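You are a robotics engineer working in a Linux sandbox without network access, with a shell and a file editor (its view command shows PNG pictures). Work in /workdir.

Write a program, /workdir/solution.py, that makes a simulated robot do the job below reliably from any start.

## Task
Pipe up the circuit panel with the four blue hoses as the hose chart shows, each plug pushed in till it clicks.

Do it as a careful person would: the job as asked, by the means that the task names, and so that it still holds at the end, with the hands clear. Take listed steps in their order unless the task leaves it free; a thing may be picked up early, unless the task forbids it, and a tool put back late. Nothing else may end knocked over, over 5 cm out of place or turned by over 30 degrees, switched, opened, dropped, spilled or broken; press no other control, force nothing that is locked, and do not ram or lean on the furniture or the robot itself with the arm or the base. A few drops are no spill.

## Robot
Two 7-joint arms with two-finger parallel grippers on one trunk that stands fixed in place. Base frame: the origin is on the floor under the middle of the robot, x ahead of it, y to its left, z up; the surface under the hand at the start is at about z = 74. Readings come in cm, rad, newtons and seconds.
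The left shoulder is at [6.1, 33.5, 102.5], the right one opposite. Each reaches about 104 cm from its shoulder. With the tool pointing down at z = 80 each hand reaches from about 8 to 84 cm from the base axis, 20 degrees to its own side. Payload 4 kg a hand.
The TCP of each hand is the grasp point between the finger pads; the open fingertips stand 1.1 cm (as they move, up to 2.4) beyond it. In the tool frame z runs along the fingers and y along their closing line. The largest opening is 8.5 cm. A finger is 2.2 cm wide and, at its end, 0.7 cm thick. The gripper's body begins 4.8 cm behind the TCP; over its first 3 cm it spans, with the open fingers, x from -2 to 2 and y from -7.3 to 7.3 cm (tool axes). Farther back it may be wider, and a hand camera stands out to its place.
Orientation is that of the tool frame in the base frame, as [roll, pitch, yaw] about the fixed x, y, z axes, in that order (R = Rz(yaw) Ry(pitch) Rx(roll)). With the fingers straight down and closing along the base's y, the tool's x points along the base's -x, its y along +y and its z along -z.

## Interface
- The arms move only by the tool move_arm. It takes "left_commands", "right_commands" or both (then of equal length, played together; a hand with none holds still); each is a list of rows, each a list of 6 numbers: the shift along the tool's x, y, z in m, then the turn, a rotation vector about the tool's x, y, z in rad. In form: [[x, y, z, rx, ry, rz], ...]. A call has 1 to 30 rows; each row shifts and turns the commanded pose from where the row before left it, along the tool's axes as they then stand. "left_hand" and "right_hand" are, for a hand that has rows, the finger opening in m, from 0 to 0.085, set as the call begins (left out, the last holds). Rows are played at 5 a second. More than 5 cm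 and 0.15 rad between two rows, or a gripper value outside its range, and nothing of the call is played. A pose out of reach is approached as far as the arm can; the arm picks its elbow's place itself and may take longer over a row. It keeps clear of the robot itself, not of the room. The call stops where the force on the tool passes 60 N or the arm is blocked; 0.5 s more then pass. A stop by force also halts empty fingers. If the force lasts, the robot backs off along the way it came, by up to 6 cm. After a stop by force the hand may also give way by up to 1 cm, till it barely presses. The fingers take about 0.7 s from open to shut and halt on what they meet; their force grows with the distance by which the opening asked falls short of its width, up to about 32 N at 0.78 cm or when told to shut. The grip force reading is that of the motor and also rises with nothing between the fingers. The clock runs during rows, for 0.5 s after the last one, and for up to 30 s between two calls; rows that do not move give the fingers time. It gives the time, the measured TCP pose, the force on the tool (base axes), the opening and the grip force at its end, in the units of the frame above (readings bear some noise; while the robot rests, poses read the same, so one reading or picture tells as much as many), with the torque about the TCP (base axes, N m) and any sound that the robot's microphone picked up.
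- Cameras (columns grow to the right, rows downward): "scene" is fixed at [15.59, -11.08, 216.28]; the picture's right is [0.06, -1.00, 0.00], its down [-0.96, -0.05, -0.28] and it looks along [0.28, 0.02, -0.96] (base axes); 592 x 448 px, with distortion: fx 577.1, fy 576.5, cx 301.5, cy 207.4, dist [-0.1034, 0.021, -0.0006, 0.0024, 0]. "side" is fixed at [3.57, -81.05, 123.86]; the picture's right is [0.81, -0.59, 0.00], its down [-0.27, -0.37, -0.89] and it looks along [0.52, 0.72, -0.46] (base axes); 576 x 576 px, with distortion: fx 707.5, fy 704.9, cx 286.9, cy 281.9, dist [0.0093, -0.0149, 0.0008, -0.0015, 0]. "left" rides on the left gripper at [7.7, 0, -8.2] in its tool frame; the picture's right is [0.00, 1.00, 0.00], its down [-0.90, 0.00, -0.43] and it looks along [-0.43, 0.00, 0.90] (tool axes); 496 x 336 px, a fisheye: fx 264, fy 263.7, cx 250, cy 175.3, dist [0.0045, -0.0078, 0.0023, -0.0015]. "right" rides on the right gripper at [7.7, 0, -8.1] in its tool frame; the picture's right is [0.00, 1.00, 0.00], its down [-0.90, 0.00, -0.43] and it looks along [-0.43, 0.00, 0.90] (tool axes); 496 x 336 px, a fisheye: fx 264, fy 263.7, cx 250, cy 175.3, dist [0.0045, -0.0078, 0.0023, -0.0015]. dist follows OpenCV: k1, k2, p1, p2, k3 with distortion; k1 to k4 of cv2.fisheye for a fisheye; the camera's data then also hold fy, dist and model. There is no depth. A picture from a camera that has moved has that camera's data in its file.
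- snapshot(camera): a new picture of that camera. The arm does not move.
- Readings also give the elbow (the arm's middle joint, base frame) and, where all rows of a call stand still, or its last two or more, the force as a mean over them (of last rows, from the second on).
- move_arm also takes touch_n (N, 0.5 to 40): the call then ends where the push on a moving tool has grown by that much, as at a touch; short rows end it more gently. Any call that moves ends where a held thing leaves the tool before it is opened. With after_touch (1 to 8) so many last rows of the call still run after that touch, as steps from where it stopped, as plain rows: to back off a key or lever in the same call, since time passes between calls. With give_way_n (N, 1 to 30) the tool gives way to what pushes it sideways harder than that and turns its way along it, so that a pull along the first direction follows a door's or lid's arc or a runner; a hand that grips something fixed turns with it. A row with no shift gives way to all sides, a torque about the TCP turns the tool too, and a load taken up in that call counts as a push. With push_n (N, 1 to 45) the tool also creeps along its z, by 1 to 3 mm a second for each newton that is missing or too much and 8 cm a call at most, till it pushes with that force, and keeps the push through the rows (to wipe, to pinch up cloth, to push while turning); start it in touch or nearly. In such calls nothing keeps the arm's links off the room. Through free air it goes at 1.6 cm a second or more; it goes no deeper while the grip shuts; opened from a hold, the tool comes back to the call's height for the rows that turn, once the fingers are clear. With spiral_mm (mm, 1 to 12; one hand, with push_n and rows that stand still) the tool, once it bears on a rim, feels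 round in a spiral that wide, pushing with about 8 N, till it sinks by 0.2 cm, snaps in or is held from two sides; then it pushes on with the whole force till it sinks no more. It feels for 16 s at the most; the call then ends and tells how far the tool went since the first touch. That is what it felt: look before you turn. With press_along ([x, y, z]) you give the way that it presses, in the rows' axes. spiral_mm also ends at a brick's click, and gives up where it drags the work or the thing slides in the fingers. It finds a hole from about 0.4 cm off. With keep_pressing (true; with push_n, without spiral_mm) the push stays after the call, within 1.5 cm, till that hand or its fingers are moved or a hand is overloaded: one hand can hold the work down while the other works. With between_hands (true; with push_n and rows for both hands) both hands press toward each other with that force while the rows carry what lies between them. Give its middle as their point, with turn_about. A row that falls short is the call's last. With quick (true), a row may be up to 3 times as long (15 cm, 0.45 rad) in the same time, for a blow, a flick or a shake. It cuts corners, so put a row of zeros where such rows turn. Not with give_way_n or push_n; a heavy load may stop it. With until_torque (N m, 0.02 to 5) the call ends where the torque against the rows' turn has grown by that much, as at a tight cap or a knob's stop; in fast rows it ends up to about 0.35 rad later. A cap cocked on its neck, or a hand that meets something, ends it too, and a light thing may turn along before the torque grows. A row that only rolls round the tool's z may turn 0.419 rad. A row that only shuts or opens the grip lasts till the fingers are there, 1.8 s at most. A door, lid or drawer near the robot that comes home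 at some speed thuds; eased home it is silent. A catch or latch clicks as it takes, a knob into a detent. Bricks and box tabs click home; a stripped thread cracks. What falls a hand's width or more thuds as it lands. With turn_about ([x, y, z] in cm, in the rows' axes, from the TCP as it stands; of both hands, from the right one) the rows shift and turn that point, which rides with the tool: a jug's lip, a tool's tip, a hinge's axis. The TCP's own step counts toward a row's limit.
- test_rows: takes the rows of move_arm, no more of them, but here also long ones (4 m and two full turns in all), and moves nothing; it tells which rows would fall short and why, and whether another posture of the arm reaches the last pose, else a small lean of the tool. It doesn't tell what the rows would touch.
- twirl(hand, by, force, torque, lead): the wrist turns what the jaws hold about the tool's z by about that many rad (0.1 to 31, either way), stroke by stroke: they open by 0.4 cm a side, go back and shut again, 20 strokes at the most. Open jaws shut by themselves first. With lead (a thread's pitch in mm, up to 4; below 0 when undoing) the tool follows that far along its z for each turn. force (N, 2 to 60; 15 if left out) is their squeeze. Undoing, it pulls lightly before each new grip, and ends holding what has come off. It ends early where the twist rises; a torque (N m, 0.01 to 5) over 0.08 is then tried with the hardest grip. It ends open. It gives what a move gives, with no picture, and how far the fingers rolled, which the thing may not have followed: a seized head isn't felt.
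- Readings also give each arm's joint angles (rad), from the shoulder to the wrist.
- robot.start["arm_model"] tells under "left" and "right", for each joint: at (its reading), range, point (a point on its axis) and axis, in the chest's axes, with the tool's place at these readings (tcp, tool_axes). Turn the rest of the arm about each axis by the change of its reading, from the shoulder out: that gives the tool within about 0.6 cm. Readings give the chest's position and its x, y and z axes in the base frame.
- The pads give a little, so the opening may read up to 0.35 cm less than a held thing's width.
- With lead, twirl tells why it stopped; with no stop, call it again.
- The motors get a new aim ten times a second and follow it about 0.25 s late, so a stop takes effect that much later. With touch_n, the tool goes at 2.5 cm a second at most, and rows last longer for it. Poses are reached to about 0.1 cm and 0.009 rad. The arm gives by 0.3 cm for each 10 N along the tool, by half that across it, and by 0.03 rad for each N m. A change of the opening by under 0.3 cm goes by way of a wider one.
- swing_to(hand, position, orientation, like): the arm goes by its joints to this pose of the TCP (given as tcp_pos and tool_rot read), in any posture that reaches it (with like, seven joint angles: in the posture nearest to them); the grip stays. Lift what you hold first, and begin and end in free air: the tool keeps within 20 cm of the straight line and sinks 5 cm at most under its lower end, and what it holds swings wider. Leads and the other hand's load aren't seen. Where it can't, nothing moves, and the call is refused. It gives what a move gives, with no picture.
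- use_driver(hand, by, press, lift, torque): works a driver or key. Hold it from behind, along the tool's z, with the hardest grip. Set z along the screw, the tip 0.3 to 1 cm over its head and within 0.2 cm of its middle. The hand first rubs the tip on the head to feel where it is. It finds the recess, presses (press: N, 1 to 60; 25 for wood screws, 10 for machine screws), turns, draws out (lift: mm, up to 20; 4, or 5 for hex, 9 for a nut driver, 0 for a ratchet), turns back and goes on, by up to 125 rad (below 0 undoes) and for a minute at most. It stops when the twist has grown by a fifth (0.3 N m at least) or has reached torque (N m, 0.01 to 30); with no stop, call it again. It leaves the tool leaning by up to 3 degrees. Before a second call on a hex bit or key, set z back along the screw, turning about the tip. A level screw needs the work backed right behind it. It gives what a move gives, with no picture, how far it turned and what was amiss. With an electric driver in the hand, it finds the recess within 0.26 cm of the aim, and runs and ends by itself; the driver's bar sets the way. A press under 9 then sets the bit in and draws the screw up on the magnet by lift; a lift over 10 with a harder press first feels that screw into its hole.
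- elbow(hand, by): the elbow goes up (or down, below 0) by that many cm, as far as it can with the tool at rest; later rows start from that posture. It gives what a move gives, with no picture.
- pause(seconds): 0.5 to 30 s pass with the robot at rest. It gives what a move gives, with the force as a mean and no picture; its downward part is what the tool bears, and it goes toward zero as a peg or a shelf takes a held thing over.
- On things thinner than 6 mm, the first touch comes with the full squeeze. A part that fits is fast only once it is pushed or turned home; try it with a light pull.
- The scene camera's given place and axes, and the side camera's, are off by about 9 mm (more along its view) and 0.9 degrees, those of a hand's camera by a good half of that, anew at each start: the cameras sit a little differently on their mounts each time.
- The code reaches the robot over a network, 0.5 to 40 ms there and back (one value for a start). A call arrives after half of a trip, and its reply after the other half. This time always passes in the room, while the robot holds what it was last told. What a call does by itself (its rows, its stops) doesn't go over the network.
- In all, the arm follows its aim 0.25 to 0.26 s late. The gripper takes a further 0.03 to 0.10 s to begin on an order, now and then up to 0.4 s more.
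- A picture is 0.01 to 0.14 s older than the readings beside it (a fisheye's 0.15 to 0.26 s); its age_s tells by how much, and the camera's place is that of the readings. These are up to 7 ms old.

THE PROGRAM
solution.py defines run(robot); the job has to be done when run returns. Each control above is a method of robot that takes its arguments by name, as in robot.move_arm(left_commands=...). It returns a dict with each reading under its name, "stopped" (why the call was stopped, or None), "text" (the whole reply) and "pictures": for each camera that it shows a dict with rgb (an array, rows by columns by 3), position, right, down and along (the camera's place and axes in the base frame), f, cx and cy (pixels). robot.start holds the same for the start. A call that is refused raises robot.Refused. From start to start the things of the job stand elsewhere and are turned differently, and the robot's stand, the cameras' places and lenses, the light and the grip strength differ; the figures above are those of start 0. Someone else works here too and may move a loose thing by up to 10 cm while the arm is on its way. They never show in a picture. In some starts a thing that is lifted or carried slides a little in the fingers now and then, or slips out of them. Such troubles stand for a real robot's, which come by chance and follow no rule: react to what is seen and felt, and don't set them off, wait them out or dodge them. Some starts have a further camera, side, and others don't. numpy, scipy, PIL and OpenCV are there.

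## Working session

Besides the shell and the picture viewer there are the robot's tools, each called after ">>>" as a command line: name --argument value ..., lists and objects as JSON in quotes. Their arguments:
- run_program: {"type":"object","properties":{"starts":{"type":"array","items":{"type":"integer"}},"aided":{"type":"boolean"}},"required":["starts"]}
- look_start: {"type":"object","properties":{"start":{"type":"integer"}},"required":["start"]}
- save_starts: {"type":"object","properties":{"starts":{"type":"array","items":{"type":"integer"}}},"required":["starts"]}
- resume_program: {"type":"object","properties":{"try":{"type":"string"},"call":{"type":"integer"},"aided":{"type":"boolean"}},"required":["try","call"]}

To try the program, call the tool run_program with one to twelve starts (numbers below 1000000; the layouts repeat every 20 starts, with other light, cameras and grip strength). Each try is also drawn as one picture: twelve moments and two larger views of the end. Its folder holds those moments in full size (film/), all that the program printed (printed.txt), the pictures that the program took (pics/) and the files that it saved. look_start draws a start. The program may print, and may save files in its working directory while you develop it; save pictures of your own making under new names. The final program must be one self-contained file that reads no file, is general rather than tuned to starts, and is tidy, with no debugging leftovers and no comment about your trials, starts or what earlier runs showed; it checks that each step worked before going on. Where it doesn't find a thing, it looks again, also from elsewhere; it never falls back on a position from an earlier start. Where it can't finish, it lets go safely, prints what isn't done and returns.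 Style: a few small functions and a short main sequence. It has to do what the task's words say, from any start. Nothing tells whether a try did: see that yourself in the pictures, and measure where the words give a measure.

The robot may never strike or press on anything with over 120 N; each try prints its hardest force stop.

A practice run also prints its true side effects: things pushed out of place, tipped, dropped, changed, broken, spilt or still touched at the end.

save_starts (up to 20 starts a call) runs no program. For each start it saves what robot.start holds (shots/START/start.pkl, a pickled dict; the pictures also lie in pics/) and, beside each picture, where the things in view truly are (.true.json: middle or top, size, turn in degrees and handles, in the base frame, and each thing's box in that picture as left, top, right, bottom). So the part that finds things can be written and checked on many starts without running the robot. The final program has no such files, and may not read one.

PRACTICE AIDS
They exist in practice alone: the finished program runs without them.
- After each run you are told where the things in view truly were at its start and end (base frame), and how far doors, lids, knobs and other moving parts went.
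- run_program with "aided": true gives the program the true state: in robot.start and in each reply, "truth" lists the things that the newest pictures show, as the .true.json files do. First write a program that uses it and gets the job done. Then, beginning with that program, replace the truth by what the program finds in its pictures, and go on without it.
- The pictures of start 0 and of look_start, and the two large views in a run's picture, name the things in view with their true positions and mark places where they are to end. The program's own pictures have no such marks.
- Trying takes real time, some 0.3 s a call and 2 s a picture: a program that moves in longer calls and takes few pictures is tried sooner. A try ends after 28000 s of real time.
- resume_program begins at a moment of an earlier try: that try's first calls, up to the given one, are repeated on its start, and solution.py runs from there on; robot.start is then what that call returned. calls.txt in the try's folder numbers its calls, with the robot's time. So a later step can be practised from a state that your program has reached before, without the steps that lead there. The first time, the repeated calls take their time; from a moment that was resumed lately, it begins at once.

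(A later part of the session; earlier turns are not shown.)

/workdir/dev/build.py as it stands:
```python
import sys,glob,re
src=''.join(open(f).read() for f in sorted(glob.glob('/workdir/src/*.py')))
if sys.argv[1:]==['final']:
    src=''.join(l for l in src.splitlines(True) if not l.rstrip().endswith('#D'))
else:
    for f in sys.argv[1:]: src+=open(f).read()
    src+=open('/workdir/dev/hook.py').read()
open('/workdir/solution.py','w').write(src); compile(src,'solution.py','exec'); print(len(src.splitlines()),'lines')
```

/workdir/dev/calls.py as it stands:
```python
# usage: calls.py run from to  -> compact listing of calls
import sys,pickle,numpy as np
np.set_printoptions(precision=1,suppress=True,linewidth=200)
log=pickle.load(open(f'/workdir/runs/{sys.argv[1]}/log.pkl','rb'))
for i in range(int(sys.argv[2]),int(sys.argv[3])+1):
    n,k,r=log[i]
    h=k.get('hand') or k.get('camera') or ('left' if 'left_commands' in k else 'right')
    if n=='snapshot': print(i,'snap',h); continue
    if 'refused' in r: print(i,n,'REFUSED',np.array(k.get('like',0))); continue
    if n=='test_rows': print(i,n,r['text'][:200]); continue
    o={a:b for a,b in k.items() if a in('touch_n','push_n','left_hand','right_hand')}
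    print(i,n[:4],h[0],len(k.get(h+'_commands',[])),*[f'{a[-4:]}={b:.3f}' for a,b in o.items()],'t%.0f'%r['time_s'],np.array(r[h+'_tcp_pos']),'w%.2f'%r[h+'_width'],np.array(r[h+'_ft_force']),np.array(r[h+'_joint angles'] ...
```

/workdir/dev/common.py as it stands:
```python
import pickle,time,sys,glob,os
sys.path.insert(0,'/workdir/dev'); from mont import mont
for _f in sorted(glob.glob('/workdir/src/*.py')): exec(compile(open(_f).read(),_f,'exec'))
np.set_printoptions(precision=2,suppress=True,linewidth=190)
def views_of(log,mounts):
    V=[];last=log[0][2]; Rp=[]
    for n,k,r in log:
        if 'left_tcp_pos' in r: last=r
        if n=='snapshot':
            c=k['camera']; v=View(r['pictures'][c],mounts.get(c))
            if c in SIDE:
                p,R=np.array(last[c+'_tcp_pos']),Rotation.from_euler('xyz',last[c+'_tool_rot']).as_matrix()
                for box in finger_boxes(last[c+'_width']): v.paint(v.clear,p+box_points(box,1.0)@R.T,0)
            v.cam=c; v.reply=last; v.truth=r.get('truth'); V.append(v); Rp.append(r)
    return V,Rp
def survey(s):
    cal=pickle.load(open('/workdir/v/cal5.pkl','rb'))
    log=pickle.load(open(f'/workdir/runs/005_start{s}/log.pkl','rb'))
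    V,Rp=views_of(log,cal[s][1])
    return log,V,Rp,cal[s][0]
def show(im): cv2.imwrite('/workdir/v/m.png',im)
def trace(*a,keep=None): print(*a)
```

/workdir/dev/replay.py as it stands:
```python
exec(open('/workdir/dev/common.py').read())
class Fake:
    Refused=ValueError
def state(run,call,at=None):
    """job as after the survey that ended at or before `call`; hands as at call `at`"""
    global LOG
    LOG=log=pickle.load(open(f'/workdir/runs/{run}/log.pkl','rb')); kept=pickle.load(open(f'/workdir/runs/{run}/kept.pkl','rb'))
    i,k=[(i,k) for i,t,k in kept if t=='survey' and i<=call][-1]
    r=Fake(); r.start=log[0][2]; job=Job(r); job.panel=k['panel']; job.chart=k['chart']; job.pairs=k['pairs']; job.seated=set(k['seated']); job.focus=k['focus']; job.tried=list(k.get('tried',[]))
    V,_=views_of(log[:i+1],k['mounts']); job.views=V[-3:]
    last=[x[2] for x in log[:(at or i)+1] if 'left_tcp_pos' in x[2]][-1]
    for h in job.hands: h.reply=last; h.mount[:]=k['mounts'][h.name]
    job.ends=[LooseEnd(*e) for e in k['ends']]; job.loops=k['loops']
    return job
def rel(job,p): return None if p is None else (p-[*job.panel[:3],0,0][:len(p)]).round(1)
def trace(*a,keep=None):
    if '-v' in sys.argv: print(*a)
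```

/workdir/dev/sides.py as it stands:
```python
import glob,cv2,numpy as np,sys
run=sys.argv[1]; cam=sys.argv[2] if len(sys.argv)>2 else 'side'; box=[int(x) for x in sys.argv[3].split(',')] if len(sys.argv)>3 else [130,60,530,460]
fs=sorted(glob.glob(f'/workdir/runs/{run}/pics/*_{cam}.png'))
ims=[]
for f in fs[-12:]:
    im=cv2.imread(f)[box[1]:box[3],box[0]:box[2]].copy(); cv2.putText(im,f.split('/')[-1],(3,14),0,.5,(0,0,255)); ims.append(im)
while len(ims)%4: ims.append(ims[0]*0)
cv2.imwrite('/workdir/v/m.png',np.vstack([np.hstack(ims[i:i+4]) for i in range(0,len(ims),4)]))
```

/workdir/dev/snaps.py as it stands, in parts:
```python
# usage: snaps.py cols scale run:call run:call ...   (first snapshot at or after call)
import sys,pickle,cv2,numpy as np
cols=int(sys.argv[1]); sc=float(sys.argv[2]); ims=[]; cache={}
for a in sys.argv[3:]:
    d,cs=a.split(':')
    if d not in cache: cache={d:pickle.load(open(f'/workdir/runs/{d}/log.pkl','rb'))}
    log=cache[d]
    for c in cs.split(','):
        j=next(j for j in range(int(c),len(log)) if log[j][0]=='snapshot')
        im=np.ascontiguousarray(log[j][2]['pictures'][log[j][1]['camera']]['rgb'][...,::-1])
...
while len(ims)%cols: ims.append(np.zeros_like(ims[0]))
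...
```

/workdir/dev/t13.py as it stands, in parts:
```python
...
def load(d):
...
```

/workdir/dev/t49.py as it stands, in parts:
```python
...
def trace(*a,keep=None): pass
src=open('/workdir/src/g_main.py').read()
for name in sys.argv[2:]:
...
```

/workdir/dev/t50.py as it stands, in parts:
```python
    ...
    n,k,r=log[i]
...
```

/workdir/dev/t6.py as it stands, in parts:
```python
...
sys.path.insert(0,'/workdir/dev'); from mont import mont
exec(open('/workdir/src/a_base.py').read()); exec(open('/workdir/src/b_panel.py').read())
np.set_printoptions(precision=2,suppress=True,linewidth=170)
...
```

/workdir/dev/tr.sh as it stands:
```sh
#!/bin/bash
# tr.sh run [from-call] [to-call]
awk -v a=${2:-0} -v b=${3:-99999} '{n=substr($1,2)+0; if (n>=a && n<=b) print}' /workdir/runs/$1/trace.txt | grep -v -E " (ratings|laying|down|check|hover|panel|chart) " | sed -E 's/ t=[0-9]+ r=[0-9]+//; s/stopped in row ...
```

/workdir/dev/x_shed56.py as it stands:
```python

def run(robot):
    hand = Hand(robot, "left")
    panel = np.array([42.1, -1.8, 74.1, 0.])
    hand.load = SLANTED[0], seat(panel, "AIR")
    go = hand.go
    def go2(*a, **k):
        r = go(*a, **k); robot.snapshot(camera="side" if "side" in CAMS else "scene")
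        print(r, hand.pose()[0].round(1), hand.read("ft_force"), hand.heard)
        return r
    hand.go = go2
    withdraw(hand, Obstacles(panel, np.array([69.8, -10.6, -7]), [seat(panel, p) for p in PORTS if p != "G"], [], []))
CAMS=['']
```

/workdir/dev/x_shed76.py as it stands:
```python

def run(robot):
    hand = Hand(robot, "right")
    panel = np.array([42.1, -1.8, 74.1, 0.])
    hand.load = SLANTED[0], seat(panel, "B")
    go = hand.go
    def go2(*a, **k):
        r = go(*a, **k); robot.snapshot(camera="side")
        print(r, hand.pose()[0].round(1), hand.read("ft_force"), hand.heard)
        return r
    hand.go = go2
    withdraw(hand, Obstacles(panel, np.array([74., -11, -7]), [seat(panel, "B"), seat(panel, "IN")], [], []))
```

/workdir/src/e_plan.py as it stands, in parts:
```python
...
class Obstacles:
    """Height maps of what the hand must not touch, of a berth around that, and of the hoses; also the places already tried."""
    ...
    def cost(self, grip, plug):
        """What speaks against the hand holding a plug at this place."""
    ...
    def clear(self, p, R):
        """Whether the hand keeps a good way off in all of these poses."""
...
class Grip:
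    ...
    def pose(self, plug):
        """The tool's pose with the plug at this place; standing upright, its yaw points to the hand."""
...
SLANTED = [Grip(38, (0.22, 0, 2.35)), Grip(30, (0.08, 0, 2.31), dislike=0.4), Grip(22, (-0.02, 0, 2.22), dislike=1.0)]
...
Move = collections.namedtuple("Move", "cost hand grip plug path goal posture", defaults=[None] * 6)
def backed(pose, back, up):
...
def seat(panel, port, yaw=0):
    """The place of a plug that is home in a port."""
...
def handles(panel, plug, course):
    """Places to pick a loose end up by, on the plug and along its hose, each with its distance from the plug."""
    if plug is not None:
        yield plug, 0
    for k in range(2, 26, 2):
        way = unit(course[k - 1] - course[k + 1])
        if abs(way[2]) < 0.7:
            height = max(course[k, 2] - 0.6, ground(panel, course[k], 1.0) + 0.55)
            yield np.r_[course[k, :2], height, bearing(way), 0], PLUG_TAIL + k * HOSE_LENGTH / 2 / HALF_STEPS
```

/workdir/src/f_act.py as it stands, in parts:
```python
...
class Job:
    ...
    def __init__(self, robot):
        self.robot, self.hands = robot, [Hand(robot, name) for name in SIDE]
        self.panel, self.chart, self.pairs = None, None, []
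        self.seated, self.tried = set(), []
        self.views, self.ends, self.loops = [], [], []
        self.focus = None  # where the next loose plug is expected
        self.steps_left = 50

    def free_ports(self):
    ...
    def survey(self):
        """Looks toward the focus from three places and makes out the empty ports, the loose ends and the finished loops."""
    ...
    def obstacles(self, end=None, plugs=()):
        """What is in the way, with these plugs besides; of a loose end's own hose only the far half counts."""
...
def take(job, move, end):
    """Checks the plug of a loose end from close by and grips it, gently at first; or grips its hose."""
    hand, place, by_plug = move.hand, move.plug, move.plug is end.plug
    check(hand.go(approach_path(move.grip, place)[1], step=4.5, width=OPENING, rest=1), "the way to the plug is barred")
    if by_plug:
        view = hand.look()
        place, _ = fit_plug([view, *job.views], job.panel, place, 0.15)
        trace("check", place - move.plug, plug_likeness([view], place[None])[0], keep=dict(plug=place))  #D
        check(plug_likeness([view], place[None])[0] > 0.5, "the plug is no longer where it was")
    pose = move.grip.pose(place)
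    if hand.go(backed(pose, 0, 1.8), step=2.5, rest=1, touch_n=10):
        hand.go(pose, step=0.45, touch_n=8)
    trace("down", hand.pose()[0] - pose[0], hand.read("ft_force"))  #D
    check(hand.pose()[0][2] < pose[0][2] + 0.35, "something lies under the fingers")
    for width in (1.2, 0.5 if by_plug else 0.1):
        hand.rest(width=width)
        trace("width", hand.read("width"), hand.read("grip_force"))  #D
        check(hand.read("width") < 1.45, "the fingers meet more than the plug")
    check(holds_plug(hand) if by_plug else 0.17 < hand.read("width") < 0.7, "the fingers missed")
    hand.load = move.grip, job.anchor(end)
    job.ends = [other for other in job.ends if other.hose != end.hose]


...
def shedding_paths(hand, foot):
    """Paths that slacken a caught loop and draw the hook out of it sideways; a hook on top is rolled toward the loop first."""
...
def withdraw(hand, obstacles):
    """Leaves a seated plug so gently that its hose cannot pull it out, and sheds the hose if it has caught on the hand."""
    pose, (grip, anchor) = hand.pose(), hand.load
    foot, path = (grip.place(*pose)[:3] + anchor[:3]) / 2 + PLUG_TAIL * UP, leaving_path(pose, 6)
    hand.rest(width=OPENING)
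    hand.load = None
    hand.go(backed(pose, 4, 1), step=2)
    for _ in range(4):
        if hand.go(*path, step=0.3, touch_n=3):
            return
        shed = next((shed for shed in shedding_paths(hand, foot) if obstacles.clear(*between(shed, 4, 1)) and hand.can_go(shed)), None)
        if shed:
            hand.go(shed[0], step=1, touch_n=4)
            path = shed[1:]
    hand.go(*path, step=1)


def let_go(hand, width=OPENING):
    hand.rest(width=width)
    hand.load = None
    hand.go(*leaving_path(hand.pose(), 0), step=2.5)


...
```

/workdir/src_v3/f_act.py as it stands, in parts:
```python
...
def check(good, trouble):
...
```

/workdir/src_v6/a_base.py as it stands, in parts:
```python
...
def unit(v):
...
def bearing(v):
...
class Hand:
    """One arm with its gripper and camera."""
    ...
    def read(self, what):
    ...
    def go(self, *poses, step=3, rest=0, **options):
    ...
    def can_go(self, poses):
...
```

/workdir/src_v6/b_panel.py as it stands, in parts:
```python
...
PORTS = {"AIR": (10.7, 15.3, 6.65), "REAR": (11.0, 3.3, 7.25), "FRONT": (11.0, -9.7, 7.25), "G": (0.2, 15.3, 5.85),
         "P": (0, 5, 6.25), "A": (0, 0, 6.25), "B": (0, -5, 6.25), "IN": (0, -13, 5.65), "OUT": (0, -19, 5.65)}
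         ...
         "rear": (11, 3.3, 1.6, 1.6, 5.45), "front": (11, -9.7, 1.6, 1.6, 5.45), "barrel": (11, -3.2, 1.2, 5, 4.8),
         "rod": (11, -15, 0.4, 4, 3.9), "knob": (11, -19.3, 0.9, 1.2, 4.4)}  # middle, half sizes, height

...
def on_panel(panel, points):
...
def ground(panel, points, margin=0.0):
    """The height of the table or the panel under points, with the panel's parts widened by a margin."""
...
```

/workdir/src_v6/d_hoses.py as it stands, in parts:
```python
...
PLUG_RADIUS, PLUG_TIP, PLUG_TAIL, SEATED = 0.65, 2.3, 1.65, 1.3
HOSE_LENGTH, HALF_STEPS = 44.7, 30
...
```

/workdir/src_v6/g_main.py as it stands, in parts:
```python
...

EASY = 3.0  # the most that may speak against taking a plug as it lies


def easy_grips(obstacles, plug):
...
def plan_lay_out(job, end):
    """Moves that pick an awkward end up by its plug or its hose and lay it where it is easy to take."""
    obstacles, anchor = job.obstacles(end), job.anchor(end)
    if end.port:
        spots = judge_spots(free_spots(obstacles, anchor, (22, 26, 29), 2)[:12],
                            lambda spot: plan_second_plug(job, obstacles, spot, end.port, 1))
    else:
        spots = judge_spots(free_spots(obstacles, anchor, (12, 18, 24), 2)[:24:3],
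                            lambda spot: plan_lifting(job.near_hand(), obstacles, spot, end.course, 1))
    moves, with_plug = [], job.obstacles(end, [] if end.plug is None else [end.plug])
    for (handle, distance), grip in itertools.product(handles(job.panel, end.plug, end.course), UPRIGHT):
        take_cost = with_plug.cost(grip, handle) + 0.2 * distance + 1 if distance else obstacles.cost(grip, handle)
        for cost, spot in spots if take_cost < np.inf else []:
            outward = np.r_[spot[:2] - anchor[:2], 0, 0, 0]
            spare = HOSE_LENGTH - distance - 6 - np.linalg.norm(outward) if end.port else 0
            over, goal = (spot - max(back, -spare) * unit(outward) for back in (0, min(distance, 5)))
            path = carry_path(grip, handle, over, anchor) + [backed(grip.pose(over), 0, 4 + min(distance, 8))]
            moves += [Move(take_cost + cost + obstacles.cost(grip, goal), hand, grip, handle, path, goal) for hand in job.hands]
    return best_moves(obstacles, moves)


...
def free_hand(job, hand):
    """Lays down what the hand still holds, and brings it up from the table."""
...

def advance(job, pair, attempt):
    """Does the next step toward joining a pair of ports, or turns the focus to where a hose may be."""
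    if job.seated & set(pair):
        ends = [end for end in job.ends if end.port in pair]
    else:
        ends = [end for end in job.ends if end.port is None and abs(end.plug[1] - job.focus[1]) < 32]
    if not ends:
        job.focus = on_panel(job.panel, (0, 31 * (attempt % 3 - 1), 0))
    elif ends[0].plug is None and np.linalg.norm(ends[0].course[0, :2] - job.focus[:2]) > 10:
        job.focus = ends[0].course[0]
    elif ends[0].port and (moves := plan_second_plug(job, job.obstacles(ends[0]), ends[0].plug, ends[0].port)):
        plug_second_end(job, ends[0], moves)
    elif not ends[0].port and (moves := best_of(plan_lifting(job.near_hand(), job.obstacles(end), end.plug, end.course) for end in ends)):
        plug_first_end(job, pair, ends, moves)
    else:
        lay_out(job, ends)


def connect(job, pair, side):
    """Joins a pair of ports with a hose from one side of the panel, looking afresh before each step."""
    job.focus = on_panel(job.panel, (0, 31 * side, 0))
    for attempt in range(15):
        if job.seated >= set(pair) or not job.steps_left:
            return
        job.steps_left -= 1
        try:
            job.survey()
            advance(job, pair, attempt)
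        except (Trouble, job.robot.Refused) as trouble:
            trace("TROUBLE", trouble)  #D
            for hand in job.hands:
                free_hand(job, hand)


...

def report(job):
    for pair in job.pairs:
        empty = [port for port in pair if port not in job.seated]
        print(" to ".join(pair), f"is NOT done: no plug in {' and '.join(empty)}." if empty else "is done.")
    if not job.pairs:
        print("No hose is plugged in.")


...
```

```bash
cd /workdir && cat runs/023_start56/trace.txt | cut -c1-150; cat > dev/t52.py <<'E'
exec(open('/workdir/dev/replay.py').read())
np.set_printoptions(precision=1,suppress=True,linewidth=200)
for c in (96,338):
    job=state('019_start76',c)
    for e in job.ends:
        if e.port: 
            print(rel(job,e.plug)); print((e.course-job.panel[:3])[:34:2].T); print(ground(job.panel,e.course[:34:2],1.0)-job.panel[2])
E
python dev/t52.py; python dev/snaps.py 3 1.0 019_start76:336,342,390,434,454,461
```

```text
#5 t=624 r=36    > move_arm stopped in row 9 (left hand): the force on the tool changed by as much as was asked; the commanded pose now lies on the ro
#7 t=625 r=42 SNAG [  8   0 -10] [-0.06  0.11 -0.99] [ 1.99  6.91 23.28] [-0.1  0.2 -1.8]
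None
[[ -2.7  -1.9  -1.1  -0.6  -0.4  -0.8  -1.1  -1.8  -2.7  -3.7  -4.9  -6.1  -7.2  -8.1  -8.7  -9.2  -9.5]
 [-11.2 -12.3 -13.5 -14.7 -16.2 -17.6 -19.1 -20.3 -21.4 -22.1 -22.5 -22.3 -21.7 -20.6 -19.3 -17.9 -16.4]
 [  3.2   3.8   4.4   5.    5.1   5.    4.9   4.5   4.    3.2   2.4   1.5   0.8   0.2   0.1   0.2   0.5]]
[3.8 3.8 5.7 5.7 3.8 5.7 5.7 3.8 3.8 1.2 1.2 1.2 0.  0.  0.  0.  0. ]
[ -4.3 -10.    2.4 138.2 -28. ]
[[ -3.2  -2.2  -1.3  -0.6  -0.3  -0.5  -0.8  -1.3  -2.1  -3.   -4.2  -5.4  -6.5  -7.4  -8.3  -8.8  -9.2]
 [-11.  -11.9 -13.1 -14.3 -15.7 -17.  -18.5 -19.8 -20.9 -21.7 -22.4 -22.5 -22.1 -21.3 -20.1 -18.7 -16.8]
 [  3.1   3.7   4.    4.4   4.9   5.3   5.5   5.1   4.3   3.6   2.9   2.1   1.2   0.4   0.2   0.2   0.7]]
[1.2 3.8 5.7 5.7 3.8 3.8 5.7 5.7 3.8 1.2 1.2 1.2 1.2 0.  0.  0.  0. ]
```

View /workdir/v/m.png

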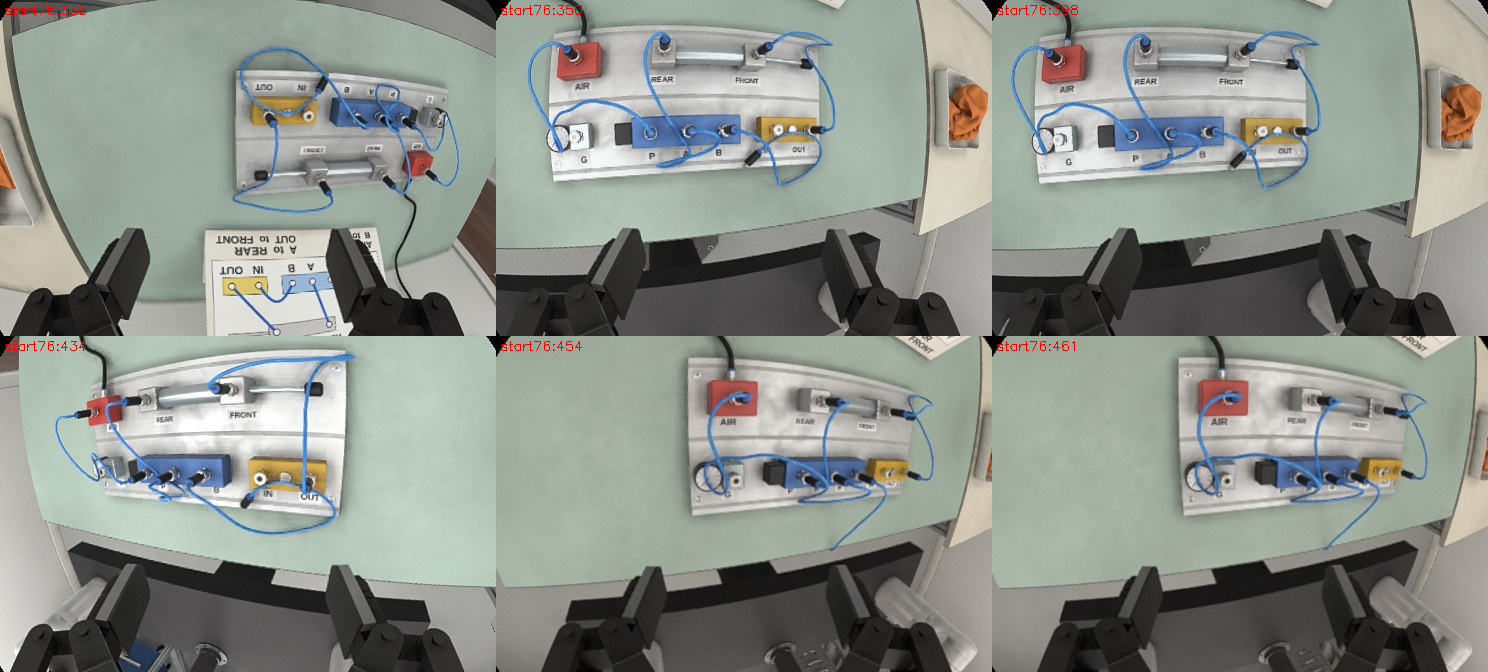

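```bash
cd /workdir && cat dev/t45.py | head -20; for f in runs/01[0129]*/trace.txt; do grep -A14 "lay out" $f | grep -E "lay out|TROUBLE|survey" | awk -v r=$(basename $(dirname $f)) '{$2="";$3=""; print r, $0}' | tr -s ' ' | cut -c1-150; done | grep -v start76 | grep -A2 "lay out.*False" | head -70
```

```text
import re,glob,sys,numpy as np
def nums(s): return [float(x) for x in re.findall(r'-?\d+\.?\d*',s)]
for d in sorted(sum([glob.glob('/workdir/runs/'+g) for g in sys.argv[1:]],[])):
    if d[-11:] in ('011_start59','011_start33','011_start37','011_start28','011_start27','011_start29','011_start31'): continue
    L=open(d+'/trace.txt').read().splitlines()
    for i,l in enumerate(L):
        m=re.search(r'#(\d+).* lay out (\w+) ([\d.]+) \[(.*?)\] \[(.*?)\] (\w+)',l)
        if not m: continue
        prev=[x for x in L[:i] if ' survey ' in x][-1]
        rest=L[i+1:]; j=next((j for j,x in enumerate(rest) if ' survey ' in x),None)
        tr=[x.split('TROUBLE')[1] for x in rest[:j] if 'TROUBLE' in x]
        nxt=next((x.split()[3] for x in rest[j+1:] if re.search(' (second|lay out|TROUBLE|survey|lift) ',x)),'')
        f=lambda s:[x.replace(' ','') for x in re.findall(r'\??\[[-\d, ]+\][A-Z]+',s)] or s.split(' ',6)[6].replace(', ',',')
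        print(d[-11:].replace('_start','/'),m[1],m[3],m[6][0],f(prev),[round(x) for x in nums(m[4])[:3]],'->',[round(x) for x in np.array(nums(m[5]))[[0,1,3]]],tr or '',f(rest[j]),nxt)
010_start23 #56 lay out right 4.75 [ 1.49 -37.5 0.55 -69.03 0. ] [ 9.68 -32.77 0.65 296. 0. ] False
010_start23 #72 survey right 1 [13, -40, 299, 0]IN [-9, -39, 169, 0]1 [-10, -44, 172, 0]1
010_start23 #95 survey right 2 [-9, -39, 170, 0]0 [-9, -44, 172, 0]0
--
010_start38 #125 lay out right 3.76 [ 1.48 -42.22 0.64 -46.74 0. ] [ 6.89 -40.28 0.65 288. 0. ] False
010_start38 #141 survey right 3 [7, -45, 289, 0]OUT [-2, 29, 175, 0]1
010_start38 #165 survey left 4 [-2, 29, 178, 0]0 [-2, 25, 178, 0]0 [5, 37, 182, 0]2 [5, 32, 180, 0]2 [0, -15, 78, -10]4
--
010_start39 #244 lay out right 7.22 [ 1.54 -17.66 6.2 138.02 0. ] [ 0.09 -28.65 0.65 200. 0. ] False
010_start39 #249 TROUBLE the fingers missed
010_start39 #259 survey left 3 [-5, -19, 244, 0]FRONT [-3, 26, 203, 0]1 [5, 34, 160, 0]2 [-5, 30, 201, 0]1 [6, 35, 223, 28]2
010_start39 #261 lay out left 7.93 [ 5.75 -20.93 1.8 155.72 0. ] [ 3.35 -28.75 0.65 248. 0. ] False
010_start39 #278 survey right 3 [1, -32, 227, 0]FRONT
011_start27 #60 lay out right 1.88 [ 8.99 -38.49 0.65 -5.1 0. ] [ 4.41 -38.6 0.65 280. 0. ] True
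--
011_start28 #187 lay out left 9.79 [ 16.68 19.25 1.8 155.16 0. ] [ 11.73 23.93 0.65 128. 0. ] False
011_start28 #203 survey left 5 [0, 25, 192, 0]0 [-1, 30, 191, 0]0 [10, 28, 37, 0]REAR
011_start28 #203 TROUBLE no arm gets there
--
011_start28 #403 lay out left 23.59 [ 5.07 18.16 4.07 171.65 0. ] [ 2.01 25.54 0.65 152. 0. ] False
011_start28 #419 survey left 7 [-1, 30, 94, 0]REAR
011_start28 #421 lay out left 11.3 [-0.93 30.03 0.65 93.53 0. ] [ 0.14 30.17 0.65 152. 0. ] True
--
011_start28 #516 lay out left 14.63 [ -3.91 23.86 0.55 109.89 0. ] [ 11.85 27.64 0.65 128. 0. ] False
011_start28 #532 survey left 7 [9, 31, 93, 0]REAR
011_start28 #534 lay out left 13.1 [ 9.17 30.77 0.65 92.75 0. ] [ 3.99 31.42 0.65 144. 0. ] True
--
011_start29 #191 lay out left 4.9 [ 5.67 28.14 0.59 120.96 0. ] [-0.98 24.02 0.65 80. 0. ] False
011_start29 #207 survey left 5 [-1, 29, 66, -20]REAR [-4, 37, 148, 0]1 [-4, 42, 160, 0]1
011_start29 #209 lay out left 5.41 [-2.45 25.2 1.67 69.39 0. ] [-1.17 24.34 0.65 80. 0. ] False
011_start29 #225 survey left 5 [-1, 29, 72, -19]REAR [-4, 37, 148, 0]1 [-4, 42, 159, 0]1
011_start29 #227 lay out left 8.07 [-2.12 23.27 1.65 85.11 0. ] [-0.98 24.02 0.65 80. 0. ] False
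011_start29 #243 survey left 5 [0, 30, 79, -18]REAR [-4, 37, 148, 0]1 [-4, 42, 160, 0]1
011_start29 #245 lay out left 8.47 [-1.28 26. 1.52 79.47 0. ] [-1.17 24.34 0.65 80. 0. ] False
011_start29 #261 survey left 5 [-1, 29, 79, -20]REAR [-4, 37, 148, 0]1 [-4, 42, 159, 0]1
011_start29 #263 lay out left 11.51 [ -1.29 20.59 4.65 110.79 0. ] [-0.98 24.02 0.65 80. 0. ] False
011_start29 #268 TROUBLE the fingers missed
011_start29 #277 survey left 5 [-1, 29, 79, -20]REAR [-4, 37, 148, 0]1 [-4, 42, 159, 0]1
011_start29 #279 lay out left 12.46 [-1.74 21.98 2.33 99.15 0. ] [-0.98 24.02 0.65 80. 0. ] False
011_start29 #295 survey left 5 [-5, 37, 148, 0]0 [-1, 31, 74, -20]REAR [-4, 42, 159, 0]0
011_start29 #297 lay out left 13.28 [-2.16 26.45 1.69 70.48 0. ] [-1.17 24.34 0.65 80. 0. ] False
011_start29 #313 survey left 5 [-1, 29, 80, -23]REAR [-4, 37, 148, 0]1 [-4, 42, 159, 0]1
011_start29 #315 lay out left 2.01 [ -0.78 28.88 0.93 79.79 -22.59] [ -3.48 28.35 0.65 160. 0. ] True
--
011_start31 #60 lay out right 4.57 [ 1.66 -38.71 0.55 -65.39 0. ] [ 9.3 -31.87 0.65 296. 0. ] False
011_start31 #76 survey right 1 [-7, -42, 187, 0]0 [-6, -47, 188, 0]0 ?[30, -26]IN
011_start31 #83 survey right 1 [-7, -42, 188, 0]0 [-6, -47, 188, 0]0 [-10, 26, 172, 0]2 ?[8, -27]IN
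--
011_start31 #92 lay out right 5.4 [ 8.79 -27.13 3.26 165.65 0. ] [ -5.08 -33.73 0.65 256. 0. ] False
011_start31 #97 TROUBLE the fingers missed
011_start31 #106 survey right 1 [-7, -42, 188, 0]0 [-6, -47, 188, 0]0 ?[8, -27]IN
011_start31 #108 lay out right 7.33 [ 11.23 -26.98 1.81 -163.7 0. ] [ 9.3 -31.87 0.65 296. 0. ] False
011_start31 #113 TROUBLE the fingers missed
011_start31 #122 survey right 1 [-7, -42, 188, 0]0 [-6, -47, 189, 0]0 [-10, 26, 171, 0]2 ?[8, -27]IN
011_start31 #124 lay out right 5.01 [ 13.63 -26.88 2.36 -162.9 0. ] [ 3.74 -33.68 0.65 280. 0. ] False
011_start31 #129 TROUBLE the fingers missed
011_start31 #138 survey right 1 [-7, -42, 188, 0]0 [-6, -47, 188, 0]0 [-10, 24, 225, 29]2 ?[8, -27]IN
011_start31 #140 lay out right 6.2 [ 15.78 -26.34 3. -165.91 0. ] [ 3.74 -33.68 0.65 280. 0. ] False
011_start31 #145 TROUBLE the fingers missed
011_start31 #154 survey right 1 [-7, -42, 188, 0]0 [-6, -47, 188, 0]0 [-10, 26, 173, 0]2 ?[8, -27]IN
011_start31 #156 lay out right 7.36 [ 10.46 -27.5 2.34 170.86 0. ] [ 9.3 -31.87 0.65 296. 0. ] False
011_start31 #161 TROUBLE the fingers missed
011_start31 #170 survey right 1 [-7, -42, 188, 0]0 [-6, -47, 188, 0]0 [-10, 25, 228, 30]2 ?[8, -27]IN
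011_start31 #172 lay out right 8.96 [ 14.45 -26.39 0.55 17.4 0. ] [ 8.49 -30.23 0.65 296. 0. ] False
011_start31 #188 survey right 1 [-7, -42, 188, 0]0 [12, -36, 205, 0]IN [-6, -47, 188, 0]0
011_start31 #190 lay out right 2.03 [ 11.51 -35.51 0.65 204.59 0. ] [ 11.49 -36.37 0.65 296. 0. ] True
--
011_start31 #228 lay out right 5.72 [ 13.13 -33.68 2.31 -39.56 0. ] [ 11.83 -30.41 0.65 304. 0. ] False
011_start31 #244 survey right 1 [-7, -42, 188, 0]0 [-6, -47, 188, 0]0 [8, -34, 212, 0]IN
011_start31 #246 lay out right 2.26 [ 7.81 -34.13 0.65 212.03 0. ] [ 4.61 -38.6 0.65 280. 0. ] True
```

```bash
cd /workdir && W=110 dev/tr.sh 019_start76 338 452 | grep -v survey; grep -E "^#(39[0-3]) " runs/019_start76/trace.txt | cut -c1-100; python dev/calls.py 019_start76 440 447 | cut -c1-120
```

```text
#340 lay out right 12.75 [ -1.34 -13.05 6.2 125.84 0. ] [ 0.85 -29.36 0.65 312. 0. ] False
#344 width 1.24 0.1
#345 width 0.0 24.6
#345 TROUBLE the fingers missed
#356 lay out right 13.5 [ -0.58 -14.36 6.2 112.57 0. ] [ 0.84 -28.99 0.65 312. 0. ] False
#360 width 1.23 0.1
#361 width 0.01 25.6
#361 TROUBLE the fingers missed
#372 lay out right 11.41 [ -1.45 -13.07 6.2 123.95 0. ] [ -9.13 17.6 0.65 112. 0. ] False
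#376 width 1.21 0.0
#377 width 0.01 26.7
#377 TROUBLE the fingers missed
#388 lay out right 11.92 [ -0.44 -15.67 4.4 91.34 0. ] [ -8.99 17.25 0.65 112. 0. ] False
#392 width 1.4 6.1
#393 width 1.4 33.5
#393 TROUBLE the fingers missed
#404 lay out right 14.54 [ -0.61 -14.39 6.2 107.6 0. ] [ 0.84 -28.99 0.65 312. 0. ] False
#408 width 1.25 0.2
#409 width 0.0 24.3
#409 TROUBLE the fingers missed
#420 lay out right 13.2 [ -1.36 -13.13 6.2 123.85 0. ] [ -9.13 17.6 0.65 112. 0. ] False
#424 width 1.15 0.1
#425 width 0.02 28.0
#425 TROUBLE the fingers missed
#436 lay out right 13.27 [ -2.18 -21.07 4.4 46.19 0. ] [ -8.99 17.25 0.65 112. 0. ] False
#440 width 1.2 0.1
#441 width 0.27 33.6
#391 t=1033 r=1642 down [0.02 0.01 0.05] [-0.2 -0.1 -0.9]
#392 t=1034 r=1644 width 1.4 6.1
#393 t=1035 r=1648 width 1.4 33.5
#393 t=1035 r=1648 TROUBLE the fingers missed
440 move r 1 hand=0.012 t1179 [ 39.9 -22.8  80.5] w1.20 [-0.4  0.6 -0.5]   
441 move r 1 hand=0.001 t1180 [ 39.9 -22.8  80.5] w0.27 [-0.2  0.6 -0.2]   
442 move r 30 ch_n=7.000 t1195 [35.   3.6 94.9] w0.27 [-0.3  0.5  0.3]   
443 move r 20 ch_n=7.000 t1208 [33.1 15.5 78.2] w0.27 [ 0.8 -0.3  0. ]   
444 move r 4 ch_n=5.000 t1209 [33.1 15.5 76.8] w0.27 [-0.1  0.1 -0.1]   
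445 move r 1 hand=0.042 t1210 [32.9 15.5 76.7] w4.19 [-3.1 -1.6  0.3]   
446 move r 9 t1212 [33.1 15.3 94.8] w4.19 [ 0.6 -0.1 -0.2]   
447 swin r 0 t1221 [ 21.9 -58.  112. ] w4.19 [-0.8 -0.2  0. ]   
```

```bash
cd /workdir && grep -c SNAG runs/019*/trace.txt | tr '\n' ' '; echo; W=130 dev/tr.sh 019_start74 150 400 | grep -v "width\|REFUSED\|not acc"; sed -n 1,12p dev/sum.sh
```

```text
runs/019_start42/trace.txt:0 runs/019_start43/trace.txt:0 runs/019_start44/trace.txt:0 runs/019_start45/trace.txt:0 runs/019_start46/trace.txt:0 runs/019_start50/trace.txt:4 runs/019_start55/trace.txt:0 runs/019_start58/trace.txt:0 runs/019_start72/trace.txt:4 runs/019_start74/trace.txt:1 runs/019_start76/trace.txt:4 runs/019_start99/trace.txt:0 
#161 lay REAR [ 7.77 34.1 0.65 96. 0. ] 8.82 180.0 top 240 [ 0.12 0.08 -0.51 1.16 0.6 1.9 -1.47]
#165 held -0.02 0.86 0.94 1.31
#168 pushed [-0.1 0.01 -0.44] ['heard: snap'] 5.1
#180 survey left 5 [-9,35,171,0]0 [-8,40,171,0]0 [5,33,35,0]REAR
#182 lay out left 9.88 [ 5.26 29.1 0.55 148.76 0. ] [ 11.74 24.26 0.65 128. 0. ] False
#198 survey left 5 [-9,35,170,0]0 [-8,40,172,0]0 [11,29,52,0]REAR
#200 lay out left 3.34 [10.76 28.56 0.65 52.25 0. ] [-11.95 15.48 0.65 112. 0. ] True
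#217 survey left 5 [-12,15,117,0]REAR [-9,35,171,0]1 [-8,39,173,0]1
#220 second right 3.01 150.0 38 [ 0.52 0.5 -0.75 1.58 0.16 1.01 -2.36]
#229 held 0.08 -1.76 0.83 1.2
#232 pushed [-0.16 0.07 -0.06] ['heard: snap'] 5.4
#245 survey left 6 [-8,40,172,0]0 [-9,35,171,0]0
#247 lift 6.2 [ -8.2 39.53 0.65 172.09 0. ] 38
#256 lay AIR [ 8.12 40.14 0.65 96. 0. ] 7.29 240.0 top 240 [ 0.95 0.03 0.74 1.15 0.36 1.83 -1.14]
#260 held 0.16 1.1 0.87 1.29
#263 pushed [-0.13 -0.1 -0.18] ['heard: snap'] 4.2
#275 survey left 7 [5,42,123,0]AIR
#277 second left 2.35 75.0 38 [ 0.01 0.32 -0.01 1.71 0.23 1.27 0.9 ]
#286 held 0.17 0.13 0.81 1.19
#289 pushed [0.04 0.17 0.18] ['heard: snap'] 3.7
#292 > move_arm the force on the tool changed by as much as was asked
#292 SNAG 110 [0.71 3.06 3.12] [-1.5 -3.1 -4.3]
#305 survey right 8
#!/bin/bash
# sum.sh glob : unusual events of runs
for d in /workdir/runs/$1; do echo "== $(basename $d) $(grep -c ' survey ' $d/trace.txt) surveys"; grep -E "TROUBLE|REFUSED|not accepted|lay out|put back|leant|pop|thud|Traceback|blocked|passed|out of reach|pushed.*\[\]" $d/trace.txt | sed -E 's/ t=[0-9]+ r=[0-9]+//; s/stopped in row [0-9]+ \([a-z ]+\)://; s/; the commanded.*//; s/\.0*([] ])/\1/g; s/ +/ /g' | cut -c1-${W:-130}; done
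```

```bash
cd /workdir && sed -i 's/TROUBLE|REFUSED/TROUBLE|SNAG|turned|REFUSED/' dev/sum.sh; for s in 50 72 74; do echo == $s; grep -B12 -A3 -m1 SNAG runs/019_start$s/trace.txt | grep -E "second|lay |pushed" | cut -c1-120;  grep -E "SNAG|pop" runs/019_start$s/trace.txt | cut -c1-120; done
```

```text
== 50
#84 t=276 r=493 second right 4.87 165.0 38 [-0.66  0.96 -2.11  2.13  0.53  1.72 -1.2 ]
#96 t=297 r=543 pushed [-0.08  0.06 -0.13] ['heard: snap'] 4.2
#99 t=300 r=548 SNAG 110 [-2.57  2.62  2.84] [ 0.5 -0.7  0. ]
#101 t=301 r=551 SNAG 60 [-2.55  2.62  2.84] [-0.6  0.6 -0.2]
#103 t=302 r=554 SNAG -170 [-2.55  2.63  2.85] [ 0.5 -0.2  0.9]
#106 t=309 r=564 SNAG -110 [-2.55  2.64  3.38] [ 0.8  0.1 -0.1]
== 72
#123 t=367 r=608 pushed [ 0.02  0.07 -0.68] ['heard: snap'] 5.8
#138 t=424 r=678 second left 1.09 195.0 38 [ 0.67  0.85 -0.62  0.92  0.26  1.32 -2.27]
#150 t=445 r=726 pushed [-0.11 -0.13 -0.25] ['heard: snap'] 3.6
#153 t=449 r=730 SNAG 110 [-1.68 -2.83  2.03] [ 0.5 -0.5 -1. ]
#156 t=455 r=736 SNAG 60 [-1.84 -3.15  3.98] [-0.7 -0.6  0. ]
#159 t=458 r=739 SNAG -170 [-2.07 -3.4   5.53] [-0.8  0.4  0.5]
#162 t=470 r=751 SNAG -110 [-3.08 -5.3  12.51] [0.1 1.2 0.5]
== 74
#263 t=778 r=1281 pushed [-0.13 -0.1  -0.18] ['heard: snap'] 4.2
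#277 t=822 r=1325 second left 2.35 75.0 38 [ 0.01  0.32 -0.01  1.71  0.23  1.27  0.9 ]
#289 t=842 r=1371 pushed [0.04 0.17 0.18] ['heard: snap'] 3.7
#292 t=846 r=1381 SNAG 110 [0.71 3.06 3.12] [-1.5 -3.1 -4.3]
```

```bash
cd /workdir && python dev/calls.py 019_start50 96 110 | cut -c1-200; python dev/calls.py 019_start72 150 166 | cut -c1-200;  python dev/t50.py 019_start74 left 290 297; python - <<'E'
import pickle
log=pickle.load(open('/workdir/runs/019_start50/log.pkl','rb'))
for i in (98,99,101): print([l for l in log[i][2]['text'].splitlines() if not l.startswith(('left_','chest'))])
log=pickle.load(open('/workdir/runs/019_start72/log.pkl','rb'))
for i in (153,): print([l for l in log[i][2]['text'].splitlines() if not l.startswith(('right_','chest'))])
E
```

```text
96 move r 2 sh_n=20.000 t297 [35.5  4.8 82.5] w1.20 [ 1.1 -0.7 -0.3]  d from two sides; the commanded pose is now the measured one ['heard: snap']
97 move r 1 hand=0.024 t298 [35.5  4.8 82.5] w2.40 [ 0.3  0.3 -0.3]   
98 move r 3 t299 [33.2  7.4 85.3] w2.40 [0.2 0.8 0.1]   
99 move r 30 ch_n=3.000 t300 [32.9  7.4 85.4] w2.40 [ 0.5 -0.7  0. ]   
100 test_rows right hand would fall short: row 1 (row 1: the arm would meet the other arm; short by 0.0 cm and 1.588 rad; another posture of the arm reaches the last pose)
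101 move r 30 ch_n=3.000 t301 [32.9  7.4 85.4] w2.40 [-0.6  0.6 -0.2]   
102 test_rows right hand would fall short: row 1 (row 1: the arm would meet the other arm; short by 0.1 cm and 0.75 rad; another posture of the arm reaches the last pose)
103 move r 30 ch_n=3.000 t302 [32.9  7.4 85.4] w2.40 [ 0.5 -0.2  0.9]   
104 test_rows every row is in reach
105 move r 22 ch_n=7.000 t307 [33.   7.4 85.5] w2.40 [0.7 0.1 0.1]   
106 move r 30 ch_n=3.000 t309 [32.9  7.4 85.9] w2.40 [ 0.8  0.1 -0.1]   
107 test_rows every row is in reach
108 move r 14 ch_n=7.000 t312 [32.9  7.5 86. ] w2.40 [0.9 0.1 0.2]   
109 move r 20 t313 [32.9  7.4 85.9] w2.40 [-0.4  0.2  0.3]   
110 move r 1 hand=0.085 t314 [32.9  7.4 86. ] w8.52 [ 0.4 -0.3  0.5]   
150 move l 2 sh_n=20.000 t445 [41.  -7.8 81.3] w1.20 [-0.7 -0.4  1.1]  d from two sides; the commanded pose is now the measured one ['heard: snap']
151 move l 1 hand=0.024 t446 [41.  -7.8 81.3] w2.40 [ 1.1 -1.3 -0.7]   
152 move l 3 t448 [ 39.6 -10.2  83.1] w2.40 [-0.3  0.2  0.2]   
153 move l 30 ch_n=3.000 t449 [ 39.3 -10.6  83.4] w2.40 [ 0.5 -0.5 -1. ]   
154 test_rows every row is in reach
155 move l 14 ch_n=7.000 t452 [ 39.5 -10.5  83.4] w2.40 [ 0.5 -0.1  0.7]   
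156 move l 30 ch_n=3.000 t455 [ 39.2 -10.9  85.3] w2.40 [-0.7 -0.6  0. ]   
157 test_rows every row is in reach
158 move l 8 ch_n=7.000 t457 [ 39.1 -10.9  85.4] w2.40 [-0.3 -0.1  1. ]   
159 move l 30 ch_n=3.000 t458 [ 39.  -11.2  86.9] w2.40 [-0.8  0.4  0.5]   
160 test_rows every row is in reach
161 move l 22 ch_n=7.000 t464 [ 39.  -11.2  86.9] w2.40 [ 0.3  0.5 -0.9]   
162 move l 30 ch_n=3.000 t470 [ 37.9 -13.1  93.9] w2.40 [0.1 1.2 0.5]   
163 test_rows left hand would fall short: row 1 (row 1: joint 6, 7 at its end (1 is at the shoulder); short by 0.2 cm and 0.593 rad; another posture of the arm reaches the last pose)
164 move l 9 t471 [ 37.8 -13.4  94.8] w2.40 [-0.1  1.4 -0.3]   
165 move l 1 hand=0.085 t472 [ 37.8 -13.4  94.8] w8.53 [-0.3 -0.3  0.4]   
166 swin l 0 t477 [ 36.8  24.1 104.6] w8.53 [ 1.1  0.7 -0.4]   
290 [37.64  5.15 83.04] F [ 0.3  0.3 -1.1] tool f [-1.12 -0.2   0.32] m [-0.75 -3.15  0.7 ] closest [0.63 0.39 2.42] at z=-9 [39.97  7.52 -9.  ]
291 [38.34  8.05 86.11] F [-1.6 -3.4 -5.9] tool f [-2.73  0.6   6.41] m [-13.78  -1.38  -2.29] closest [ 0.15 -1.93  0.25] at z=-9 [ 4.08 -2.81 -9.  ]
292 [38.35  8.21 86.16] F [-1.5 -3.1 -4.3] tool f [-1.58  0.59  5.25] m [-11.34  -0.56  -7.48] closest [-0.05 -2.35  0.25] at z=-9 [ 2.73 -3.39 -9.  ]
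294 [38.5   8.36 86.31] F [0.4 1.  0.8] tool f [ 0.1   0.08 -1.34] m [-3.08 -0.45  4.39] closest [-0.13  2.05  0.12] at z=-9 [ 0.53  2.63 -9.  ]
295 [39.07 10.27 94.99] F [-0.2 -0.2 -0.4] tool f [-0.07 -0.22  0.43] m [ 1.1   2.68 -2.15] closest [-2.8   1.35  0.26] at z=-9 [-1.32  6.17 -9.  ]
296 [ 39.51  12.16 103.87] F [-0.2 -0.7 -0.4] tool f [-0.03  0.08  0.83] m [4.04 2.54 1.5 ] closest [-2.86  4.91 -0.6 ] at z=-9 [-2.51  4.1  -9.  ]
297 [ 39.62  12.55 106.11] F [-0.3  0.9 -0.7] tool f [-0.16 -1.14 -0.25] m [-1.71 -0.45 -3.3 ] closest [ 2.63 -0.07 -1.35] at z=-9 [ 2.63 -0.07 -1.35]
['time_s: 299.0', 'right_tcp_pos: [33.24, 7.43, 85.34]', 'right_tool_rot: [-3.124, -1.088, -0.799]', 'right_ft_force: [0.2, 0.8, 0.1]', 'right_moment: [0.01, 0.0, 0.0]', 'right_width: 2.4', 'right_grip_force: 0.0', 'right_joint angles: [1.309, 1.126, -0.267, 1.227, 0.955, 1.756, -2.639]', 'right_elbow: [16.43, 3.03, 120.61]', "right joints allow a turn about the tool's z of: [0.698, -5.76]"]
['time_s: 300.0', 'right_tcp_pos: [32.92, 7.4, 85.39]', 'right_tool_rot: [-3.126, -1.088, -0.799]', 'right_ft_force: [0.5, -0.7, 0.0]', 'right_moment: [-0.01, 0.0, -0.01]', 'right_width: 2.4', 'right_grip_force: 0.0', 'right_joint angles: [1.299, 1.129, -0.304, 1.229, 0.974, 1.777, -2.656]', 'right_elbow: [16.84, 3.35, 120.54]', 'right hand out of reach, approached as far as the arm can: row 2 (row 2: the arm would meet the other arm; short by 0.3 cm and 0.0 rad)', "right joints allow a turn about the tool's z of: [0.0, -5.76]"]
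['time_s: 300.9', 'right_tcp_pos: [32.94, 7.4, 85.39]', 'right_tool_rot: [-3.124, -1.088, -0.799]', 'right_ft_force: [-0.6, 0.6, -0.2]', 'right_moment: [0.04, -0.01, 0.02]', 'right_width: 2.4', 'right_grip_force: 0.0', 'right_joint angles: [1.299, 1.129, -0.304, 1.227, 0.974, 1.775, -2.656]', 'right_elbow: [16.84, 3.35, 120.54]', 'right hand out of reach, approached as far as the arm can: row 2 (row 2: the arm would meet the other arm; short by 0.3 cm and 0.0 rad)', "right joints allow a turn about the tool's z of: [0.0, -5.76]"]
['time_s: 449.0', 'left_tcp_pos: [39.34, -10.63, 83.38]', 'left_tool_rot: [3.109, -1.245, 1.098]', 'left_ft_force: [0.5, -0.5, -1.0]', 'left_moment: [-0.02, 0.01, -0.02]', 'left_width: 2.4', 'left_grip_force: 0.1', 'left_joint angles: [1.454, 1.606, 1.075, 0.379, -0.047, 2.049, -2.019]', 'left_elbow: [11.73, -8.84, 100.61]', 'left hand out of reach, approached as far as the arm can: row 3 (row 3: joint 6 at its end (1 is at the shoulder); short by 0.3 cm and 0.017 rad)', "left joints allow a turn about the tool's z of: [5.061, -1.047]"]
```

```bash
cd /workdir && python - <<'E'
f='src/f_act.py'; s=open(f).read()
old=s[s.index("    hand.go(backed(pose, 4, 1), step=2)\n    for _ in range(4):"):s.index("def let_go(")]
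new='''    hand.go(backed(pose, 2.3, 0.3), step=0.5, touch_n=6)
    for _ in range(4):
        if hand.go(*path, step=0.3, touch_n=3):
            return
        if not hand.reply["stopped"]:
            path = [backed(hand.pose(), -3, 14)]
            trace("SNAG reach")  #D
        elif shed := next((shed for shed in shedding_paths(hand, foot) if obstacles.clear(*shed[0]) and hand.can_go(shed)), None):
            hand.go(shed[0], step=1, touch_n=4)
            path = shed[1:]
    hand.go(*path, step=1)


'''
s=s.replace(old,new)
s=s.replace('''check(hand.read("width") < 1.45, "the fingers meet more than the plug")''','''check(hand.read("width") < (1.45 if by_plug else 1.32), "the fingers meet something else")''')
open(f,'w').write(s)

f='src/b_panel.py'; s=open(f).read()
s=s.replace('''"rod": (11, -15, 0.4, 4, 3.9), "knob": (11, -19.3, 0.9, 1.2, 4.4)}  # middle, half sizes, height''','''"rod": (11, -15, 0.4, 4, 3.9), "knob": (11, -19.3, 0.9, 1.2, 4.4),
         "screw": (0, -16, 0.7, 0.7, 4.8)}  # middle, half sizes, height''')
open(f,'w').write(s)

f='src/e_plan.py'; s=open(f).read()
old=s[s.index("        way = unit(course[k - 1] - course[k + 1])"):]
new='''        way, lowest = unit(course[k - 1] - course[k + 1]), ground(panel, course[k], 1.0) + 0.55
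        if abs(way[2]) < 0.7 and course[k, 2] > lowest - 0.8:
            yield np.r_[course[k, :2], max(course[k, 2] - 0.6, lowest), bearing(way), 0], PLUG_TAIL + k * HOSE_LENGTH / 2 / HALF_STEPS
'''
s=s.replace(old,new); open(f,'w').write(s)

f='src/g_main.py'; s=open(f).read()
s=s.replace('''            moves += [Move(take_cost + cost + obstacles.cost(grip, goal), hand, grip, handle, path, goal) for hand in job.hands]''',
'''            overhang = max(job.panel[0] + TABLE_EDGE + distance - spot[0], 0)
            moves += [Move(take_cost + cost + obstacles.cost(grip, goal) + overhang / 2, hand, grip, handle, path, goal)
                      for hand in job.hands]''')
s=s.replace('''EASY = 3.0  # the most that may speak against taking a plug as it lies
''','''EASY = 3.0  # the most that may speak against taking a plug as it lies
TABLE_EDGE = -14  # in panel axes; a plug that dangles from a hand should come down before it
''')
old=s[s.index("def connect(job, pair, side):"):s.index("def report(job):")]
new='''def open_pair(job):
    """The pair to work on and its side: right before left, inner before outer, and one that gives trouble last; or None."""
    outer_right, inner_right, inner_left, outer_left = sorted(job.pairs, key=lambda pair: sum(PORTS[port][1] for port in pair))
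    order = (inner_right, -1), (outer_right, -1), (inner_left, 1), (outer_left, 1)
    return min(((pair, side) for pair, side in order if set(pair) - job.seated),
               key=lambda entry: job.attempts[entry[0]] // 14, default=(None, 0))


def connect_all(job):
    """Joins the pairs step by step, looking afresh before each step and once more at the end."""
    pair = None
    for _ in range(50):
        before, (pair, side) = pair, open_pair(job)
        if pair != before:
            job.focus = on_panel(job.panel, (0, 31 * side, 0))
        try:
            job.survey()
            if open_pair(job)[0] != pair:
                continue
            if pair is None:
                return
            job.attempts[pair] += 1
            advance(job, pair)
        except (Trouble, job.robot.Refused) as trouble:
            trace("TROUBLE", trouble)  #D
            for hand in job.hands:
                free_hand(job, hand)


'''
s=s.replace(old,new)
s=s.replace("def advance(job, pair, attempt):","def advance(job, pair):").replace("(0, 31 * (attempt % 3 - 1), 0)","(0, 31 * ((job.attempts[pair] - 1) % 3 - 1), 0)")
open(f,'w').write(s)
f='src/f_act.py'; s=open(f).read()
s=s.replace("        self.steps_left = 50\n","        self.attempts = collections.Counter()\n")
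open(f,'w').write(s)
E
grep -n "steps_left" src/*.py; python - <<'E'
import pickle
k=pickle.load(open('/workdir/runs/019_start74/kept.pkl','rb'))
x=[x[2] for x in k if x[1]=='survey'][-1]; print(x['panel'],x['chart'])
log=pickle.load(open('/workdir/runs/019_start74/log.pkl','rb')); print(list(log[0][2]['pictures']))
E
```

```text
[37.11296809 -1.77632901 74.03939092 -0.13906583] [63.11296809 -8.4         5.4       ]
['scene', 'right', 'left', 'side']
```

```bash
cd /workdir && cat > dev/x_shed74.py <<'E'

def run(robot):
    hand = Hand(robot, "left")
    panel = np.array([37.11, -1.78, 74.04, -0.14])
    hand.load = SLANTED[0], seat(panel, "AIR")
    go = hand.go
    robot.snapshot(camera="side")
    def go2(*a, **k):
        r = go(*a, **k); robot.snapshot(camera="side")
        print(r, hand.pose()[0].round(1), hand.read("ft_force"), hand.heard)
        return r
    hand.go = go2
    withdraw(hand, Obstacles(panel, np.array([63.1, -8.4, 5.4]), [seat(panel, p) for p in PORTS if p != "G"], [], []))
E
python dev/build.py dev/x_shed74.py
```

```text
1369 lines
```

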